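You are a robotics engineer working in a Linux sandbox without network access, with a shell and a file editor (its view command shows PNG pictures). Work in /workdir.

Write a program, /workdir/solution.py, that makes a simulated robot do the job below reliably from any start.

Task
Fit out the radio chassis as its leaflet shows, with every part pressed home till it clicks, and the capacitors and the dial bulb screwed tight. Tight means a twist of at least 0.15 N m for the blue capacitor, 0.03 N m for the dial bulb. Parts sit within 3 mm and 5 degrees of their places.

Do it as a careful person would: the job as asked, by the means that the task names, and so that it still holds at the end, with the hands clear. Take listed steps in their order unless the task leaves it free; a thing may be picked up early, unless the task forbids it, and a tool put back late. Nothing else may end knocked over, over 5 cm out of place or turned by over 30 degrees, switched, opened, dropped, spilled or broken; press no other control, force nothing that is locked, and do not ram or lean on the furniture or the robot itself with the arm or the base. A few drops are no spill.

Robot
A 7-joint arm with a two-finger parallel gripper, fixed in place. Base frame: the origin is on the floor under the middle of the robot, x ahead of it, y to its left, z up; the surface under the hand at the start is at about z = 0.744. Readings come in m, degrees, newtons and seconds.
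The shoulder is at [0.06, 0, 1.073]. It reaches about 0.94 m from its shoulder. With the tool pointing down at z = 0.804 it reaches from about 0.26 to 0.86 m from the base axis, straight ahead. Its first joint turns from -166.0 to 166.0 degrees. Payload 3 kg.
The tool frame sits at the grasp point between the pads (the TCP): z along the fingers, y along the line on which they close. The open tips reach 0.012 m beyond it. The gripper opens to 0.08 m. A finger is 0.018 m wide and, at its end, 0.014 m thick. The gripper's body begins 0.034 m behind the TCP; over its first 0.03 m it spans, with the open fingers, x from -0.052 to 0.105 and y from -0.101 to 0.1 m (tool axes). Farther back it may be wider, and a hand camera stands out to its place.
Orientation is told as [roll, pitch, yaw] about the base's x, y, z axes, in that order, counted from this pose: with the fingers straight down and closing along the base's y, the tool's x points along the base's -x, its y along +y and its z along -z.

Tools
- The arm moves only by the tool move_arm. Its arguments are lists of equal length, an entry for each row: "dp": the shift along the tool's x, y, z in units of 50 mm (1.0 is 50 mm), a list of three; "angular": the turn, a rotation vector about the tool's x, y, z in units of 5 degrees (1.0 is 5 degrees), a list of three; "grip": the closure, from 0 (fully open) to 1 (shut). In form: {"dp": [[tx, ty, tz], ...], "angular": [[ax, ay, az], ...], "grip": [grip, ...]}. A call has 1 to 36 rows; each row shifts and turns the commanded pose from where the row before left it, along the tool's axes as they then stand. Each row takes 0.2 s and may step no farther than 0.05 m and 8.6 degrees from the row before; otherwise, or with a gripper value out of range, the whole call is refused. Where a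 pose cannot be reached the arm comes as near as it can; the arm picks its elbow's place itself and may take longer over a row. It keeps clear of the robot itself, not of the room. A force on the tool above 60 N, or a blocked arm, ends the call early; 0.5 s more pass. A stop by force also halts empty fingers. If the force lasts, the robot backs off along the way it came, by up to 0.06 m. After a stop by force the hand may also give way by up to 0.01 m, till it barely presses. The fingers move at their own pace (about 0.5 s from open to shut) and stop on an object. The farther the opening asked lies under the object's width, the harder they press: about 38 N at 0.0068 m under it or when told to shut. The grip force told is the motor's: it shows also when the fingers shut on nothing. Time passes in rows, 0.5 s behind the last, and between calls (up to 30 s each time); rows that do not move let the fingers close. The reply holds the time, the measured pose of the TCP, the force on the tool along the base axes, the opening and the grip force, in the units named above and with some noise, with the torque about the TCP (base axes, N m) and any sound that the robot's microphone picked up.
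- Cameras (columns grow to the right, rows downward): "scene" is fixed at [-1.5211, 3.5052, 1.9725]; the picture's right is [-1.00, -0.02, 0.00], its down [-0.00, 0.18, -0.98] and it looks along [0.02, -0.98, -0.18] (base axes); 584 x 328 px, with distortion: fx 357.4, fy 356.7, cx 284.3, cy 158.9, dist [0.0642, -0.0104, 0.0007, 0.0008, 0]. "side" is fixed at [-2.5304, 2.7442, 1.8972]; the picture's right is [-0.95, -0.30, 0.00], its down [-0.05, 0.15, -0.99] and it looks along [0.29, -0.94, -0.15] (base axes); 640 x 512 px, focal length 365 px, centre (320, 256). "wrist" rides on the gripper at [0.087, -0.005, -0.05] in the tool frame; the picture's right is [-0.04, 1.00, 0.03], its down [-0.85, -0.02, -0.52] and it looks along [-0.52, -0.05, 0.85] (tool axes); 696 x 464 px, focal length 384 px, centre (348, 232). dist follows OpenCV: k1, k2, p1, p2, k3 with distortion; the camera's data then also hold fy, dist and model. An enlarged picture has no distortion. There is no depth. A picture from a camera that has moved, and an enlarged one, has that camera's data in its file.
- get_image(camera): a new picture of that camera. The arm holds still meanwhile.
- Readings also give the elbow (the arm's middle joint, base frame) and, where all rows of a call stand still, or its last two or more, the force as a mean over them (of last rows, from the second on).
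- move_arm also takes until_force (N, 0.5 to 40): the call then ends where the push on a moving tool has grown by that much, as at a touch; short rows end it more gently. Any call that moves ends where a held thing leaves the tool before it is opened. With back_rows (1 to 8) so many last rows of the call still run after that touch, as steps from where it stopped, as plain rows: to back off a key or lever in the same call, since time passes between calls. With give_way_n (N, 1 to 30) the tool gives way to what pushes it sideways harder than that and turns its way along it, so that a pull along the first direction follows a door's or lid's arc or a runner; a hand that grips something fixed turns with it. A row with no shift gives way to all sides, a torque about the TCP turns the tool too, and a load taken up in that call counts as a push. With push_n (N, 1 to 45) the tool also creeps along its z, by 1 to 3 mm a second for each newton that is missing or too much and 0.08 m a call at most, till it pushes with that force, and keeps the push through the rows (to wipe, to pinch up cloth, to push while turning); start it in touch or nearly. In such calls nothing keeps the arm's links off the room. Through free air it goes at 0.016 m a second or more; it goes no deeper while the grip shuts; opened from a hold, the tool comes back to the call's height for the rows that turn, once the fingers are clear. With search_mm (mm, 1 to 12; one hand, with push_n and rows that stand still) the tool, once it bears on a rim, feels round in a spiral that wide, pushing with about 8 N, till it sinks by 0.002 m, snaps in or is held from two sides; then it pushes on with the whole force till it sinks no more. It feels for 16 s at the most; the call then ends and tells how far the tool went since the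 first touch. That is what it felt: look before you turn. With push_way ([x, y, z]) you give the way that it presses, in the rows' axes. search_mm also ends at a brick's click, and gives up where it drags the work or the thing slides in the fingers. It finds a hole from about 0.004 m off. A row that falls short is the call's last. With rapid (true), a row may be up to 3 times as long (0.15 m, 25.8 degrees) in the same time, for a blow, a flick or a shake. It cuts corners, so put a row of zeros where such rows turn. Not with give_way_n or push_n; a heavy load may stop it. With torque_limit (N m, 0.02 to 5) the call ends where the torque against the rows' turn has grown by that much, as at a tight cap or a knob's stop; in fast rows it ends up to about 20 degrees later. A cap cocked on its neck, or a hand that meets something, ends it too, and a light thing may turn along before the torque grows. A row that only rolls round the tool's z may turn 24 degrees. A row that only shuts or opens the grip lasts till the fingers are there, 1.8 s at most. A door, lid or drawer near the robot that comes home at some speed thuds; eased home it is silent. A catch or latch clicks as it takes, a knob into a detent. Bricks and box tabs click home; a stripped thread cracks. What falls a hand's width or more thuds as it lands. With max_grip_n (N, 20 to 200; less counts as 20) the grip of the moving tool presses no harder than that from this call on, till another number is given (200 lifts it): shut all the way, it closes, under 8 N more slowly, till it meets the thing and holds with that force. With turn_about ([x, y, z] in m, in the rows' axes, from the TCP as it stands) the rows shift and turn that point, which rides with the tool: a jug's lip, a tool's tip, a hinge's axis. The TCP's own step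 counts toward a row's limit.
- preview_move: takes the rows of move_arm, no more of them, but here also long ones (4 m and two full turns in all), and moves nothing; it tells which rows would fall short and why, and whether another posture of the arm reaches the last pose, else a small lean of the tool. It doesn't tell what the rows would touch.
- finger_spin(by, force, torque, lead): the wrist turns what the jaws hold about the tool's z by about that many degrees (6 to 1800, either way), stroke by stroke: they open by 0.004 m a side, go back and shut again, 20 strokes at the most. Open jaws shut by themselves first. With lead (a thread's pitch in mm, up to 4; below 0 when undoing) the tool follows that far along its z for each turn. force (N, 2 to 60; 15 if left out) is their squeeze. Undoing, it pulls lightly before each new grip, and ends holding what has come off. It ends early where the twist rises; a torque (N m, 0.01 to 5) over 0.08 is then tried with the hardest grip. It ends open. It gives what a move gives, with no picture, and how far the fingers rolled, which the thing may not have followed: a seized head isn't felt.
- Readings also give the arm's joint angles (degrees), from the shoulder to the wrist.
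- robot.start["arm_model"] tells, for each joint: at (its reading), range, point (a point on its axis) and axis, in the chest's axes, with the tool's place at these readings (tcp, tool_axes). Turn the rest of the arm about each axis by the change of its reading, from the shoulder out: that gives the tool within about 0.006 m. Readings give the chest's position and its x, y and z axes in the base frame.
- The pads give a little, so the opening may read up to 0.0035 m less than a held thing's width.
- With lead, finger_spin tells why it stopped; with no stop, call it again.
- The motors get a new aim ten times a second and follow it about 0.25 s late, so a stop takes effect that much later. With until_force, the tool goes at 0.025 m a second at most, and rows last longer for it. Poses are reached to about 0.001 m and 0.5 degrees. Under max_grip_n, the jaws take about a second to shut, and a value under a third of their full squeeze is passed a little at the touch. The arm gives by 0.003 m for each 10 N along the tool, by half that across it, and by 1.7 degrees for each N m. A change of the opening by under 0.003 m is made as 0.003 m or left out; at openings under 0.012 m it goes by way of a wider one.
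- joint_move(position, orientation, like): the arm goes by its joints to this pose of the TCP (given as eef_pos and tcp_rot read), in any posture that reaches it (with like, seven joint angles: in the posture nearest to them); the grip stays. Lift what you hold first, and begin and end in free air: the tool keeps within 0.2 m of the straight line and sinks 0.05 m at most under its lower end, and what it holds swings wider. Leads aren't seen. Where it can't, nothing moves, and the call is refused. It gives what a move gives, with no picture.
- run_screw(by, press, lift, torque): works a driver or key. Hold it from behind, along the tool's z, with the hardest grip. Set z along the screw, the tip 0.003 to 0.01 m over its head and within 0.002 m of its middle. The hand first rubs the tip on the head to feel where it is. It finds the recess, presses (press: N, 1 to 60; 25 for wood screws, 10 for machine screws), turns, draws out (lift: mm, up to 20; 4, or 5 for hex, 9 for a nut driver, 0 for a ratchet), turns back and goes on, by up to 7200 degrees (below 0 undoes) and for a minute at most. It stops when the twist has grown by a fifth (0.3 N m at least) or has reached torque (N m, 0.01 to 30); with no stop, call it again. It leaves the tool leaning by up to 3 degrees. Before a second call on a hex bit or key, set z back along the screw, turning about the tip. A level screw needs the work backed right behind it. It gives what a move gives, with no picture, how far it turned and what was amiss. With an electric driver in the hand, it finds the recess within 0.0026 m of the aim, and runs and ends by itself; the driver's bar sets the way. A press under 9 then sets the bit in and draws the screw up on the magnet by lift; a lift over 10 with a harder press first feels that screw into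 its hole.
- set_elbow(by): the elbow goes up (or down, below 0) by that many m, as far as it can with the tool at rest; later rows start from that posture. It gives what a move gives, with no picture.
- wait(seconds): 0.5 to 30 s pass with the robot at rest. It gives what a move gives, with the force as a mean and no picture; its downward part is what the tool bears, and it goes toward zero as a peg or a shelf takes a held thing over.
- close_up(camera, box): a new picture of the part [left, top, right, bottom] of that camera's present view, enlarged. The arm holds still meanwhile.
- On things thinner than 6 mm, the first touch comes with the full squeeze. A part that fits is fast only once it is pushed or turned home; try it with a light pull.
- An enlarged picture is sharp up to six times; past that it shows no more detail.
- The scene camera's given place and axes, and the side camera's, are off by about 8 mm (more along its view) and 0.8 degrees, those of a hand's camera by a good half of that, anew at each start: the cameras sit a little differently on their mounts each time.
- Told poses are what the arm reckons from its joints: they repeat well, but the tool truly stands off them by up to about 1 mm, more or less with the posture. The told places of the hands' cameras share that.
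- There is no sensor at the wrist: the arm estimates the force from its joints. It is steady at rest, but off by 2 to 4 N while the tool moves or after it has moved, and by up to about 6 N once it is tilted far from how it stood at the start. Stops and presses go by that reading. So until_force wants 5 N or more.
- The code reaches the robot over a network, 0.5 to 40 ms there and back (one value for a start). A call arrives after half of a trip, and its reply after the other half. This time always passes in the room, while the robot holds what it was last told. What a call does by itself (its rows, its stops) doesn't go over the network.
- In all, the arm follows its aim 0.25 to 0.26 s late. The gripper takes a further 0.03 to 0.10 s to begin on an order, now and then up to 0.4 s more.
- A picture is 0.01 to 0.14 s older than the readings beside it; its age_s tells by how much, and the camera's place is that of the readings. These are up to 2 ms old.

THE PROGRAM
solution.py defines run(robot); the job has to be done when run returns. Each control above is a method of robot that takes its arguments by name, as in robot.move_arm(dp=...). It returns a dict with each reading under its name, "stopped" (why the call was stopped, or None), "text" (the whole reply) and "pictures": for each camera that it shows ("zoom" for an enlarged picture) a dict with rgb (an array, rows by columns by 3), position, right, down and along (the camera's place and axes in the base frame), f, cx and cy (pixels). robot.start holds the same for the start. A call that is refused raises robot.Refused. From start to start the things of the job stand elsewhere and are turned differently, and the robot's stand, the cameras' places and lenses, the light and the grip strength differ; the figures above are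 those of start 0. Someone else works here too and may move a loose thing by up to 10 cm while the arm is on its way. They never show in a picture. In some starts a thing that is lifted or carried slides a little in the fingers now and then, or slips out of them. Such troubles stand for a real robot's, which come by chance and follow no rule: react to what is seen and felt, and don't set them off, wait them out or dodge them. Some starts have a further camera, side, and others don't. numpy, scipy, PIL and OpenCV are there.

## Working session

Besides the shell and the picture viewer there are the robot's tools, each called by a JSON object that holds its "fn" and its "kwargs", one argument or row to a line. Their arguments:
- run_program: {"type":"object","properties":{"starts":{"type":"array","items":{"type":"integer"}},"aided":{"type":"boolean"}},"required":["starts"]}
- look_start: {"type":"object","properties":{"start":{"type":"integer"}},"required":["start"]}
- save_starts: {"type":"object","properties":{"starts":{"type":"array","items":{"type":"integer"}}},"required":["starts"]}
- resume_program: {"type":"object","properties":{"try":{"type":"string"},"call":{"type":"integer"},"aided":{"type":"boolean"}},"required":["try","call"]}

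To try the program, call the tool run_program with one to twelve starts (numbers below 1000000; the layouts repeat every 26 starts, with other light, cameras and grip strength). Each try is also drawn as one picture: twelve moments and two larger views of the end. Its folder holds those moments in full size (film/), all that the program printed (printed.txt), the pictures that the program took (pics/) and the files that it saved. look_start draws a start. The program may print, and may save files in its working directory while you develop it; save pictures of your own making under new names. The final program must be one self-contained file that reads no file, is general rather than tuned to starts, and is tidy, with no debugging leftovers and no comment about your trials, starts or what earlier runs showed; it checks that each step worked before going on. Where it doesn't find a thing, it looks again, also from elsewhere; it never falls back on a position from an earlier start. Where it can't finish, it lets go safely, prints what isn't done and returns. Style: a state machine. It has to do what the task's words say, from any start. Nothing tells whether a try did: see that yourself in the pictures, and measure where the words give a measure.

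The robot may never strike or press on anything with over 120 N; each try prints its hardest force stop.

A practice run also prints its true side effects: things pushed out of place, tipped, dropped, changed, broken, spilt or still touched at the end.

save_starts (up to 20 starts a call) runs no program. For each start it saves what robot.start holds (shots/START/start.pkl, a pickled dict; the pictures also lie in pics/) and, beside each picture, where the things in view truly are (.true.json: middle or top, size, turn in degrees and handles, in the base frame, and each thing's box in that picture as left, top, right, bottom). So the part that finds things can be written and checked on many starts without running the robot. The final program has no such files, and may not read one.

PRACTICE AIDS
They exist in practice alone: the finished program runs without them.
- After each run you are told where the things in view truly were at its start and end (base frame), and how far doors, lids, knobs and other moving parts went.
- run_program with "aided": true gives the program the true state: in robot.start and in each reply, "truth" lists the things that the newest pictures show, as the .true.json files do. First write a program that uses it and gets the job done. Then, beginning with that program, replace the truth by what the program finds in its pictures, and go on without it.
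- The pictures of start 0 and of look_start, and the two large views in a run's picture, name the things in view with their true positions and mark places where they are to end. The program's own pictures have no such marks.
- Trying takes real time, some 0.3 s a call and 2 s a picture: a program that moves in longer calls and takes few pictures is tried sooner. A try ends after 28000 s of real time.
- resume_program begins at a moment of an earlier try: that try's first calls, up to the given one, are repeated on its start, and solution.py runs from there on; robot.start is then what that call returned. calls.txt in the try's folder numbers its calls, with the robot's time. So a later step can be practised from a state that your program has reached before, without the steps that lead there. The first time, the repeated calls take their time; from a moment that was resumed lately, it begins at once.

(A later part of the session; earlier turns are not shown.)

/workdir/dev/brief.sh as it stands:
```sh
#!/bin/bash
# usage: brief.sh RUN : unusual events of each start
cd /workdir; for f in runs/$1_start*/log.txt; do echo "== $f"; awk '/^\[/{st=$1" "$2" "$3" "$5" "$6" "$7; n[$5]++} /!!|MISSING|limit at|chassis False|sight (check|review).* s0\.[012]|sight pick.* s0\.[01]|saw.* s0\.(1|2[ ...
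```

{"fn": "run_program", "kwargs": {
  "starts": [163,133,134,135,139,141,142,149],
  "aided": true
}}

```text
start 163: the program ran to its end; ended at 2055 s after 1318 calls; force stops 0; side effects: none; picture: runs/042_start163/film.png
truly, at the start (base frame, m): radio chassis middle [0.644, -0.126, 0.795], turned 80.0 degrees; red valve middle [0.506, 0.17, 0.762], turned 172.0 degrees; grey valve middle [0.566, 0.179, 0.762], turned 98.0 degrees; small glass valve middle [0.527, 0.038, 0.756], turned -130.0 degrees; small glass valve middle [0.518, 0.107, 0.756], turned 129.0 degrees; screening can middle [0.462, -0.286, 0.762], turned 57.0 degrees; screening can middle [0.438, -0.41, 0.762], turned 162.0 degrees; screening can middle [0.737, -0.493, 0.762], turned -149.0 degrees; copper coil middle [0.537, 0.269, 0.761], turned 142.0 degrees; copper coil middle [0.502, -0.101, 0.761], turned 167.0 degrees; blue capacitor middle [0.382, -0.278, 0.76], turned 154.0 degrees; blue capacitor middle [0.783, -0.274, 0.76], turned -151.0 degrees; dial bulb middle [0.463, -0.215, 0.753], turned 122.0 degrees; white fuse middle [0.672, -0.377, 0.774], turned 90.0 degrees; black aerial rod middle [0.722, -0.377, 0.774], turned 90.0 degrees
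truly, at the end (base frame, m): radio chassis middle [0.643, -0.125, 0.795], turned 81.0 degrees; red valve middle [0.582, -0.126, 0.833], turned -117.0 degrees; gold valve middle [0.591, -0.073, 0.833], turned -150.0 degrees; grey valve middle [0.644, -0.12, 0.833], turned -150.0 degrees; small glass valve middle [0.683, -0.254, 0.82], turned 148.0 degrees; small glass valve middle [0.702, -0.135, 0.82], turned -150.0 degrees; small glass valve middle [0.722, -0.016, 0.82], turned -49.0 degrees; screening can middle [0.683, -0.254, 0.821], turned -112.0 degrees; screening can middle [0.703, -0.135, 0.821], turned 153.0 degrees; screening can middle [0.722, -0.016, 0.821], turned 180.0 degrees; copper coil middle [0.693, -0.194, 0.822], turned 174.0 degrees; copper coil middle [0.712, -0.075, 0.822], turned 140.0 degrees; blue capacitor middle [0.654, -0.062, 0.826], turned -75.0 degrees; blue capacitor middle [0.663, -0.004, 0.826], turned 91.0 degrees; dial bulb middle [0.635, -0.176, 0.808], turned 20.0 degrees; white fuse middle [0.625, -0.234, 0.805], turned 81.0 degrees
set_down: stopped in row 10: the held thing left the tool; the commanded pose is now the measured one
insert: stopped in row 12: the held thing left the tool; the commanded pose is now the measured one
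press: the part does not click
press: the part does not click
All parts are fitted.

start 133: the program ran to its end; ended at 1778 s after 1073 calls; force stops 0; side effects: none; picture: runs/042_start133/film.png
truly, at the start (base frame, m): radio chassis middle [0.504, 0.47, 0.781], turned -52.0 degrees; screening can middle [0.699, 0.137, 0.747], turned -61.0 degrees; screening can middle [0.542, 0.131, 0.747], turned -74.0 degrees; copper coil middle [0.279, 0.654, 0.77], turned -111.0 degrees; copper coil middle [0.219, 0.718, 0.746], turned 40.0 degrees; blue capacitor middle [0.747, 0.192, 0.744], turned 146.0 degrees; blue capacitor middle [0.493, 0.211, 0.744], turned 130.0 degrees; dial bulb middle [0.849, 0.274, 0.737], turned -87.0 degrees; white fuse middle [0.727, 0.344, 0.759], turned 139.0 degrees; black aerial rod middle [0.761, 0.384, 0.759], turned 139.0 degrees; parts holder middle [0.693, 0.304, 0.746], turned -41.0 degrees
truly, at the end (base frame, m): radio chassis middle [0.482, 0.452, 0.781], turned -53.0 degrees; red valve middle [0.524, 0.498, 0.819], turned 13.0 degrees; grey valve middle [0.558, 0.453, 0.819], turned 11.0 degrees; gold valve middle [0.485, 0.448, 0.819], turned -83.0 degrees; small glass valve middle [0.432, 0.415, 0.806], turned 114.0 degrees; small glass valve middle [0.506, 0.316, 0.806], turned -135.0 degrees; small glass valve middle [0.359, 0.514, 0.806], turned -36.0 degrees; screening can middle [0.358, 0.514, 0.807], turned -94.0 degrees; screening can middle [0.432, 0.415, 0.807], turned 83.0 degrees; screening can middle [0.506, 0.315, 0.807], turned -52.0 degrees; copper coil middle [0.395, 0.465, 0.808], turned 161.0 degrees; copper coil middle [0.469, 0.365, 0.808], turned -95.0 degrees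; blue capacitor middle [0.521, 0.399, 0.812], turned 111.0 degrees; blue capacitor middle [0.557, 0.351, 0.812], turned -122.0 degrees; dial bulb middle [0.45, 0.494, 0.794], turned -10.0 degrees; white fuse middle [0.414, 0.544, 0.791], turned -53.0 degrees
press: the part does not click
press: the part does not click
All parts are fitted.

start 134: the program ran to its end; ended at 1678 s after 1030 calls; force stops 0; side effects: none; picture: runs/042_start134/film.png
truly, at the start (base frame, m): radio chassis middle [0.499, -0.413, 0.781], turned 51.0 degrees; red valve middle [0.349, -0.172, 0.747], turned 151.0 degrees; gold valve middle [0.702, -0.231, 0.781], turned 92.0 degrees; grey valve middle [0.367, -0.279, 0.747], turned 150.0 degrees; small glass valve middle [0.584, -0.026, 0.741], turned 152.0 degrees; small glass valve middle [0.537, -0.046, 0.741], turned -60.0 degrees; screening can middle [0.318, -0.312, 0.747], turned 110.0 degrees; copper coil middle [0.386, -0.11, 0.746], turned 23.0 degrees; copper coil middle [0.622, -0.241, 0.77], turned 133.0 degrees; valve holder middle [0.638, -0.216, 0.738], turned -130.0 degrees; letter e block middle [0.64, -0.008, 0.743], turned -129.0 degrees
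truly, at the end (base frame, m): radio chassis middle [0.498, -0.413, 0.781], turned 51.0 degrees; red valve middle [0.442, -0.382, 0.82], turned 161.0 degrees; gold valve middle [0.478, -0.338, 0.82], turned 33.0 degrees; grey valve middle [0.501, -0.409, 0.82], turned 177.0 degrees; small glass valve middle [0.467, -0.55, 0.807], turned 136.0 degrees; small glass valve middle [0.626, -0.355, 0.807], turned 26.0 degrees; small glass valve middle [0.546, -0.453, 0.807], turned -151.0 degrees; screening can middle [0.467, -0.55, 0.808], turned 177.0 degrees; screening can middle [0.546, -0.452, 0.808], turned 5.0 degrees; screening can middle [0.626, -0.355, 0.808], turned -57.0 degrees; copper coil middle [0.586, -0.404, 0.809], turned -40.0 degrees; copper coil middle [0.507, -0.501, 0.809], turned -156.0 degrees; blue capacitor middle [0.54, -0.361, 0.813], turned 19.0 degrees; blue capacitor middle [0.579, -0.314, 0.813], turned 10.0 degrees; dial bulb middle [0.464, -0.454, 0.794], turned 70.0 degrees; white fuse middle [0.424, -0.502, 0.791], turned 51.0 degrees
press: the part does not click
press: the part does not click
All parts are fitted.

start 135: the program ran to its end; ended at 1869 s after 1162 calls; force stops 0; side effects: none; picture: runs/042_start135/film.png
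truly, at the start (base frame, m): radio chassis middle [0.415, 0.207, 0.787], turned 6.0 degrees; red valve middle [0.533, 0.4, 0.787], turned -73.0 degrees; gold valve middle [0.54, 0.531, 0.753], turned 4.0 degrees; screening can middle [0.391, -0.011, 0.752], turned 53.0 degrees; screening can middle [0.68, 0.106, 0.752], turned 95.0 degrees; screening can middle [0.401, 0.069, 0.752], turned -170.0 degrees; copper coil middle [0.65, 0.18, 0.752], turned 9.0 degrees; blue capacitor middle [0.879, -0.058, 0.75], turned -3.0 degrees; blue capacitor middle [0.602, 0.065, 0.75], turned -39.0 degrees; dial bulb middle [0.659, -0.147, 0.743], turned -41.0 degrees; white fuse middle [0.668, -0.052, 0.765], turned 104.0 degrees; black aerial rod middle [0.719, -0.039, 0.765], turned 104.0 degrees; parts holder middle [0.615, -0.066, 0.752], turned -76.0 degrees
truly, at the end (base frame, m): radio chassis middle [0.414, 0.206, 0.787], turned 6.0 degrees; red valve middle [0.396, 0.268, 0.826], turned -84.0 degrees; grey valve middle [0.453, 0.273, 0.826], turned -119.0 degrees; gold valve middle [0.419, 0.207, 0.826], turned 64.0 degrees; small glass valve middle [0.296, 0.131, 0.813], turned 5.0 degrees; small glass valve middle [0.546, 0.155, 0.813], turned -119.0 degrees; small glass valve middle [0.421, 0.143, 0.813], turned -37.0 degrees; screening can middle [0.295, 0.131, 0.814], turned 43.0 degrees; screening can middle [0.421, 0.143, 0.814], turned -16.0 degrees; screening can middle [0.546, 0.156, 0.814], turned -53.0 degrees; copper coil middle [0.358, 0.137, 0.815], turned -11.0 degrees; copper coil middle [0.483, 0.15, 0.815], turned 30.0 degrees; blue capacitor middle [0.542, 0.219, 0.819], turned 99.0 degrees; blue capacitor middle [0.481, 0.213, 0.819],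 turned -152.0 degrees; dial bulb middle [0.36, 0.201, 0.8], turned 5.0 degrees; white fuse middle [0.3, 0.195, 0.797], turned -174.0 degrees
press: the part does not click
press: the part does not click
All parts are fitted.

start 139: the program ran to its end; ended at 1884 s after 1175 calls; force stops 0; side effects: none; picture: runs/042_start139/film.png
truly, at the start (base frame, m): radio chassis middle [0.621, 0.061, 0.794], turned -80.0 degrees; grey valve middle [0.731, 0.426, 0.761], turned 24.0 degrees; small glass valve middle [0.771, 0.172, 0.755], turned -178.0 degrees; small glass valve middle [0.773, 0.341, 0.755], turned 146.0 degrees; small glass valve middle [0.727, 0.222, 0.755], turned -120.0 degrees; screening can middle [0.468, -0.159, 0.76], turned 131.0 degrees; screening can middle [0.624, -0.328, 0.76], turned -33.0 degrees; screening can middle [0.743, -0.354, 0.76], turned -150.0 degrees; copper coil middle [0.794, 0.042, 0.76], turned -104.0 degrees; dial bulb middle [0.753, -0.282, 0.751], turned 98.0 degrees; white fuse middle [0.746, -0.178, 0.772], turned 91.0 degrees; black aerial rod middle [0.797, -0.177, 0.772], turned 91.0 degrees; parts holder middle [0.695, -0.179, 0.76], turned -89.0 degrees
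truly, at the end (base frame, m): radio chassis middle [0.589, 0.057, 0.794], turned -80.0 degrees; red valve middle [0.646, 0.079, 0.831], turned -53.0 degrees; grey valve middle [0.656, 0.025, 0.831], turned -108.0 degrees; gold valve middle [0.59, 0.053, 0.831], turned -137.0 degrees; small glass valve middle [0.53, 0.047, 0.82], turned -131.0 degrees; small glass valve middle [0.509, 0.166, 0.819], turned -167.0 degrees; small glass valve middle [0.55, -0.072, 0.819], turned 112.0 degrees; screening can middle [0.508, 0.165, 0.82], turned -152.0 degrees; screening can middle [0.53, 0.047, 0.82], turned -138.0 degrees; screening can middle [0.551, -0.072, 0.82], turned 147.0 degrees; copper coil middle [0.54, -0.013, 0.82], turned -158.0 degrees; copper coil middle [0.519, 0.106, 0.82], turned 5.0 degrees; blue capacitor middle [0.61, -0.063, 0.824], turned 33.0 degrees; blue capacitor middle [0.6, -0.006, 0.824], turned -107.0 degrees; dial bulb middle [0.58, 0.108, 0.806], turned -41.0 degrees; white fuse middle [0.569, 0.167, 0.803], turned -80.0 degrees
press: the part does not click
press: the part does not click
All parts are fitted.

start 141: the program ran to its end; ended at 1999 s after 1257 calls; force stops 1, the hardest at 62 N; side effects: none; picture: runs/042_start141/film.png
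truly, at the start (base frame, m): radio chassis middle [0.589, 0.195, 0.789], turned -79.0 degrees; red valve middle [0.391, 0.366, 0.754], turned -149.0 degrees; grey valve middle [0.64, 0.587, 0.754], turned -140.0 degrees; gold valve middle [0.44, 0.505, 0.754], turned -11.0 degrees; small glass valve middle [0.393, 0.436, 0.748], turned -41.0 degrees; small glass valve middle [0.722, 0.298, 0.748], turned 160.0 degrees; small glass valve middle [0.429, 0.29, 0.748], turned -152.0 degrees; screening can middle [0.423, 0.15, 0.754], turned 87.0 degrees; screening can middle [0.369, 0.103, 0.754], turned 113.0 degrees; screening can middle [0.486, -0.006, 0.754], turned 123.0 degrees; copper coil middle [0.532, 0.562, 0.753], turned 73.0 degrees; copper coil middle [0.741, 0.228, 0.753], turned -135.0 degrees; blue capacitor middle [0.758, -0.128, 0.751], turned -53.0 degrees; blue capacitor middle [0.745, 0.147, 0.751], turned -31.0 degrees; white fuse middle [0.731, -0.034, 0.766], turned 112.0 degrees; black aerial rod middle [0.78, -0.014, 0.766], turned 112.0 degrees
truly, at the end (base frame, m): radio chassis middle [0.589, 0.195, 0.789], turned -79.0 degrees; red valve middle [0.65, 0.219, 0.828], turned -30.0 degrees; grey valve middle [0.66, 0.162, 0.828], turned -74.0 degrees; gold valve middle [0.59, 0.19, 0.828], turned -86.0 degrees; small glass valve middle [0.527, 0.183, 0.815], turned -143.0 degrees; screening can middle [0.503, 0.309, 0.816], turned -116.0 degrees; screening can middle [0.527, 0.183, 0.816], turned -121.0 degrees; screening can middle [0.55, 0.058, 0.816], turned 100.0 degrees; copper coil middle [0.538, 0.121, 0.817], turned -98.0 degrees; copper coil middle [0.515, 0.246, 0.817], turned -115.0 degrees; blue capacitor middle [0.602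, 0.128, 0.821], turned -26.0 degrees; blue capacitor middle [0.613, 0.068, 0.821], turned -86.0 degrees; dial bulb middle [0.579, 0.249, 0.802], turned 7.0 degrees; white fuse middle [0.567, 0.311, 0.799], turned 101.0 degrees; black aerial rod middle [0.633, 0.31, 0.839], turned 100.0 degrees; radio leaflet middle [0.896, 0.268, 0.875], turned -77.0 degrees
press: the part does not click
All parts are fitted.

start 142: the program ran to its end; ended at 2421 s after 1612 calls; force stops 0; side effects: coil on the floor; picture: runs/042_start142/film.png
truly, at the start (base frame, m): radio chassis middle [0.521, -0.32, 0.782], turned -120.0 degrees; red valve middle [0.496, -0.092, 0.748], turned -161.0 degrees; grey valve middle [0.715, -0.233, 0.748], turned -144.0 degrees; gold valve middle [0.845, -0.084, 0.748], turned -105.0 degrees; small glass valve middle [0.611, 0.074, 0.742], turned 118.0 degrees; small glass valve middle [0.528, 0.016, 0.742], turned -123.0 degrees; small glass valve middle [0.391, -0.262, 0.742], turned 111.0 degrees; screening can middle [0.247, -0.416, 0.748], turned -79.0 degrees; screening can middle [0.432, -0.195, 0.748], turned 32.0 degrees; screening can middle [0.289, -0.274, 0.748], turned -5.0 degrees; copper coil middle [0.675, 0.02, 0.748], turned -48.0 degrees; copper coil middle [0.836, -0.163, 0.748], turned 43.0 degrees; blue capacitor middle [0.326, -0.626, 0.746], turned 87.0 degrees; blue capacitor middle [0.548, -0.67, 0.746], turned -128.0 degrees; dial bulb middle [0.662, -0.4, 0.739], turned 24.0 degrees; white fuse middle [0.48, -0.566, 0.76], turned 62.0 degrees
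truly, at the end (base frame, m): radio chassis middle [0.5, -0.322, 0.782], turned -125.0 degrees; screening can middle [0.432, -0.195, 0.748], turned 32.0 degrees; iron type frame middle [0.803, 0.282, 0.742], turned -110.0 degrees; letter s block middle [0.734, 0.146, 0.744], turned -97.0 degrees; letter l block middle [0.641, 0.165, 0.744], turned -113.0 degrees; spacing bar middle [0.962, 0.197, 0.74], turned -129.0 degrees; orange pocket book middle [0.982, 0.608, 0.741], turned -124.0 degrees; letter e block middle [0.69, 0.082, 0.745], turned -97.0 degrees; star block middle [0.841, 0.071, 0.744], turned -95.0 degrees
pick: stopped in row 4: the held thing left the tool; the commanded pose is now the measured one
grey valve: the fingers have not shut on it
grey valve: the fingers have not shut on it
grey valve: the fingers have not shut on it
grey valve: the fingers have not shut on it
pick: stopped in row 5: the held thing left the tool; the commanded pose is now the measured one
set_down: stopped in row 12: the held thing left the tool; the commanded pose is now the measured one
choose: the hand does not get at the coil
choose: the hand does not get at the coil
Not fitted: coil, screening can, screening can, screening can

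start 149: the program ran to its end; ended at 1786 s after 1117 calls; force stops 0; side effects: none; picture: runs/042_start149/film.png
truly, at the start (base frame, m): radio chassis middle [0.647, 0.164, 0.79], turned -91.0 degrees; red valve middle [0.505, 0.351, 0.783], turned 10.0 degrees; gold valve middle [0.473, 0.401, 0.756], turned -103.0 degrees; grey valve middle [0.715, 0.526, 0.757], turned 156.0 degrees; small glass valve middle [0.545, 0.381, 0.777], turned 12.0 degrees; small glass valve middle [0.447, 0.214, 0.751], turned 38.0 degrees; small glass valve middle [0.487, 0.225, 0.751], turned -56.0 degrees; screening can middle [0.395, -0.005, 0.756], turned 46.0 degrees; screening can middle [0.477, -0.05, 0.756], turned 91.0 degrees; screening can middle [0.466, 0.109, 0.756], turned -27.0 degrees; copper coil middle [0.602, 0.518, 0.756], turned -28.0 degrees; copper coil middle [0.368, 0.37, 0.756], turned 180.0 degrees; blue capacitor middle [0.791, 0.218, 0.754], turned -121.0 degrees; blue capacitor middle [0.658, -0.242, 0.754], turned -145.0 degrees; dial bulb middle [0.808, 0.073, 0.747], turned -120.0 degrees; white fuse middle [0.763, -0.115, 0.768], turned 87.0 degrees
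truly, at the end (base frame, m): radio chassis middle [0.62, 0.165, 0.79], turned -93.0 degrees; red valve middle [0.682, 0.174, 0.829], turned 37.0 degrees; gold valve middle [0.679, 0.117, 0.829], turned -91.0 degrees; grey valve middle [0.619, 0.16, 0.829], turned -16.0 degrees; small glass valve middle [0.563, 0.292, 0.816], turned -98.0 degrees; small glass valve middle [0.558, 0.168, 0.816], turned -152.0 degrees; small glass valve middle [0.552, 0.044, 0.816], turned 171.0 degrees; screening can middle [0.563, 0.292, 0.817], turned -159.0 degrees; screening can middle [0.558, 0.168, 0.817], turned -15.0 degrees; screening can middle [0.552, 0.044, 0.817], turned 128.0 degrees; copper coil middle [0.555, 0.106, 0.818], turned -136.0 degrees; copper coil middle [0.561, 0.23, 0.818], turned -105.0 degrees; blue capacitor middle [0.614, 0.039, 0.822], turned -91.0 degrees; blue capacitor middle [0.617, 0.099, 0.822], turned -104.0 degrees; dial bulb middle [0.622, 0.218, 0.804], turned 166.0 degrees; white fuse middle [0.625, 0.28, 0.801], turned 87.0 degrees
All parts are fitted.
```

```bash
cd /workdir && ls && dev/brief.sh 042 2>&1 | head -5; wc -l src/* solution.py
```

```text
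data
dev
pics
runs
shots
solution.py
src
start0
== runs/042_start133/log.txt
[1140s #614 p131 SET_DOWN glass valve | held glass valve s0.74 tilt 5 (true 0) err [-4.6 -0.3 1.6] | prior [ 0.4 -0.5 0.5] slid 6.1
[1492s #870 p177 PRESS screening can | !! SETBACK the part does not click [0.359 0.515 0.834] [ 41. 30. 19. 118. -16. 34. -3.]
[1624s #962 p192 PRESS screening can | !! SETBACK the part does not click [0.505 0.316 0.833] [ 2. 27. 32. 127. -27. 33. -110.]
[1778s #1073 p211 cpu74] END 282 []
    97 src/00_head.py
   147 src/10_view.py
    88 src/20_chassis.py
   120 src/25_room.py
   236 src/30_parts.py
    78 src/40_scene.py
   182 src/42_search.py
   355 src/50_arm.py
   226 src/60_plan.py
   273 src/70_bench.py
   430 src/80_job.py
  2335 solution.py
  4567 total
```

```bash
cd /workdir && ls runs | tail -12; cat runs/042_start142/printed.txt | head -40; cat dev/brief.sh; cat dev/hook.py
```

```text
041_start137
041_start138
041_start143
041_start145
042_start133
042_start134
042_start135
042_start139
042_start141
042_start142
042_start149
042_start163
pick: stopped in row 4: the held thing left the tool; the commanded pose is now the measured one
grey valve: the fingers have not shut on it
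grey valve: the fingers have not shut on it
grey valve: the fingers have not shut on it
grey valve: the fingers have not shut on it
pick: stopped in row 5: the held thing left the tool; the commanded pose is now the measured one
set_down: stopped in row 12: the held thing left the tool; the commanded pose is now the measured one
choose: the hand does not get at the coil
choose: the hand does not get at the coil
Not fitted: coil, screening can, screening can, screening can
#!/bin/bash
# usage: brief.sh RUN : unusual events of each start
cd /workdir; for f in runs/$1_start*/log.txt; do echo "== $f"; awk '/^\[/{st=$1" "$2" "$3" "$5" "$6" "$7; n[$5]++} /!!|MISSING|limit at|chassis False|sight (check|review).* s0\.[012]|sight pick.* s0\.[01]|saw.* s0\.(1|2[0-4])|slid ([3-9]|[0-9][0-9])/{print st" |"$0} /END/{print} END{for(k in n) printf "%s:%d ",k,n[k]; print ""}' $f | sed 's/  */ /g; s/T \[[^]]*\]//; s/mean force: \[[^]]*\]//; s/; the commanded pose is now the measured one//' | grep -v "chassis False" | cut -c1-${2:-170} | awk "NR<=22||/END/"; done
import pickle, time, sys, os
np.set_printoptions(suppress=True,linewidth=200,precision=3,legacy='1.25')
cv2.setNumThreads(1)
NAMES={'dial bulb':'dial bulb','white fuse':'fuse','black aerial rod':'aerial rod','red valve':'red valve','gold valve':'gold valve','grey valve':'grey valve','blue capacitor':'capacitor','small glass valve':'glass valve','copper coil':'coil','screening can':'screening can'}
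MAX_CALLS,MAX_REAL,T0=2600,170*60,time.time()
class Log:
    f=None; truth=[]; pics=0; calls=0; clock=0; data=[]; state=''; tool=None
def log(*a):
    print(*a,file=Log.f,flush=True)
def plain(p): return p and (p.kind.name,p.centre,p.axis,p.score)
def true_of(p):
    T=[t for t in Log.truth if NAMES.get(t['name'])==p.kind.name]
    return min(T,key=lambda t:np.linalg.norm(p.centre-t['centre'])) if T else None
def err(p,axes=np.eye(3)):
    t=true_of(p); return f"{p.kind.name} s{p.score:.2f} tilt {angle_between(p.axis,UP):.0f}"+(f" (true {t['tilt']}) err {((p.centre-t['centre'])@axes*1000).round(1)}" if t else f' at {p.centre}')
class Proxy:
    def __init__(s,r): s.r=r; s.start=r.start; s.Refused=r.Refused
    def __getattr__(s,n):
        def f(**k):
            if Log.calls>=MAX_CALLS or time.time()-T0>MAX_REAL: raise SystemExit('dev limit')
            d=getattr(s.r,n)(**k); Log.calls+=1; Log.clock=d.get('clock',Log.clock)
            if n=='get_image':
                Log.pics+=1; Log.truth=d.get('truth') or []
                if 'heard' in d['text']: log('      get_image',re.findall('heard.*',d['text']))
            else:
                extra=[l for l in d['text'].split('\n') if l and not l.startswith(('clock','eef_pos','tcp_rot','ft_force','wrist_torque','grip_width','finger_force','joint angles','elbow','chest','joints allow','stops so far'))]
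                if d['stopped'] or (Log.state in('pick','make_room') and k.get('grip')==[1,1]) or (Log.state in('press','tamp') and d['ft_force'][2]>40) or 'push_n' in k or k.get('until_force')==30 or n=='finger_spin' or any('heard' in l or 'reach' in l or 'short' in l for l in extra):
                    log(f'      #{Log.calls}',n,{a:b for a,b in k.items() if a not in('dp','angular','grip','push_way')},np.array(d['eef_pos'])*1000,'F',d['ft_force'],'T',d['wrist_torque'],'w',d['grip_width'],'|',' / '.join(extra).replace("the force on the tool changed by as much as was asked; the commanded pose now lies on the row's line, as far along as the tool got",'UF')[:400])
            return d
        return f
def hook(job):
    import types
    bench,arm=job.bench,job.arm
    def wrap(name):
        f=getattr(job,name)
        def g():
            Log.state=name
            if name!='choose': log(f'[{Log.clock:.0f}s #{Log.calls} p{Log.pics} cpu{time.process_time():.0f}] {name.upper()}',job.seat and job.seat.name)
            try: r=f()
            except (ValueError,IndexError,TypeError,AttributeError,KeyError,cv2.error):
                import traceback; log('   !! ERROR',traceback.format_exc()); raise Setback('error')
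            except Setback as e: log('   !! SETBACK',e,arm.pose.position,np.degrees(arm.joints).round()); raise
            if name=='choose' and r is State.PICK:
                h=job.grasp.pose.to_tool(job.part); A=job.grasp.pose.axes
                log(f'   grasp {job.part.kind.name} use{job.grasp.use} c{job.grasp.cost:.1f} skew{np.degrees(np.arcsin(np.clip(h.axis[1],-1,1))):.0f} lean{np.degrees(np.arcsin(np.clip(-h.axis[2],-1,1))):.0f} roll{np.degrees(np.arcsin(A[2,1])):.0f} at {(h.centre*1000).round()} w{job.grasp.width*1000:.1f} open{job.grasp.opening*1000:.0f} xyz {job.part.centre}')
            if name in('inspect','search'):
                for p in bench.just_seen: log('   saw',err(p))
            if name in('inspect','search','survey') and bench.missing(): log('   MISSING',dict(bench.missing()))
            if name=='survey': log('   found',[(p.kind.name,round(p.score,2)) for p in bench.loose],'scale',bench.chassis.scale)
            if name=='read': log('   ',[s.name for s in bench.seats[5:8]])
            if name in('insert','press') and job.held and job.seating: log(f'   short {job.short_of_seat()*1000:.1f} aside',((arm.pose.position-job.seating.pose.position)*1000).round(1)[:2])
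            return r
        setattr(job,name,g)
    for s in State:
        if s is not State.DONE: wrap(s.name.lower())
    shoot=bench.camera.shoot
    def shoot2():
        v=shoot()
        Log.data.append(dict(pic=Log.pics,call=Log.calls,state=Log.state,p=arm.pose.position,R=arm.pose.axes,w=arm.width,q=arm.joints,truth=Log.truth,held=plain(job.held),part=plain(job.part),seat=job.seat and vars(job.seat).copy(),chassis=bench.chassis and vars(bench.chassis).copy(),err=bench.camera.mount_error,white=bench.white,loose=[plain(p) for p in bench.loose],done=[s.done for s in bench.seats],names=[s.name for s in bench.seats],
            table=bench.table and (vars(bench.table.frame),bench.table.low,bench.table.high),cards=[vars(k) for k in bench.cards],holders=[vars(h.frame) for h in bench.holders]))
        return v
    bench.camera.shoot=shoot2
    lah=job.look_at_held
    def lah2():
        before=arm.pose.to_world(job.held); r=lah(); log('   held',err(arm.pose.to_world(job.held),arm.pose.axes),'| prior',err(before,arm.pose.axes).split('err')[-1],f'slid {r[1]*1000:.1f}'); return r
    job.look_at_held=lah2
    sg=bench.sighting
    def sg2(views,part,*a):
        r=sg(views,part,*a); log('   sight',Log.state,err(r),'off',((r.centre-part.centre)*1000).round(1)); return r
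    bench.sighting=sg2
    tc=bench.track_chassis
    def tc2(views):
        c=bench.chassis; r=tc(views); T=[t for t in Log.truth if 'chassis' in t['name']]
        log('   chassis',r,'moved',((bench.chassis.origin-c.origin)*1000).round(1),round(bench.chassis.yaw-c.yaw,2),'err',T and ((bench.chassis.origin-T[0]['centre'])[:2]*1000).round(1)); return r
    bench.track_chassis=tc2
def run(robot):
    Log.f=open('log.txt','w'); job=Job(Proxy(robot)); hook(job)
    try: job.run()
    finally:
        log(f'[{Log.clock:.0f}s #{Log.calls} p{Log.pics} cpu{time.process_time():.0f}] END',__import__('resource').getrusage(0).ru_maxrss//1024,[s.name for s in job.bench.seats if not s.done])
        pickle.dump(dict(data=Log.data,start={k:v for k,v in robot.start.items() if k!='pictures'}),open('log.pkl','wb'))
```

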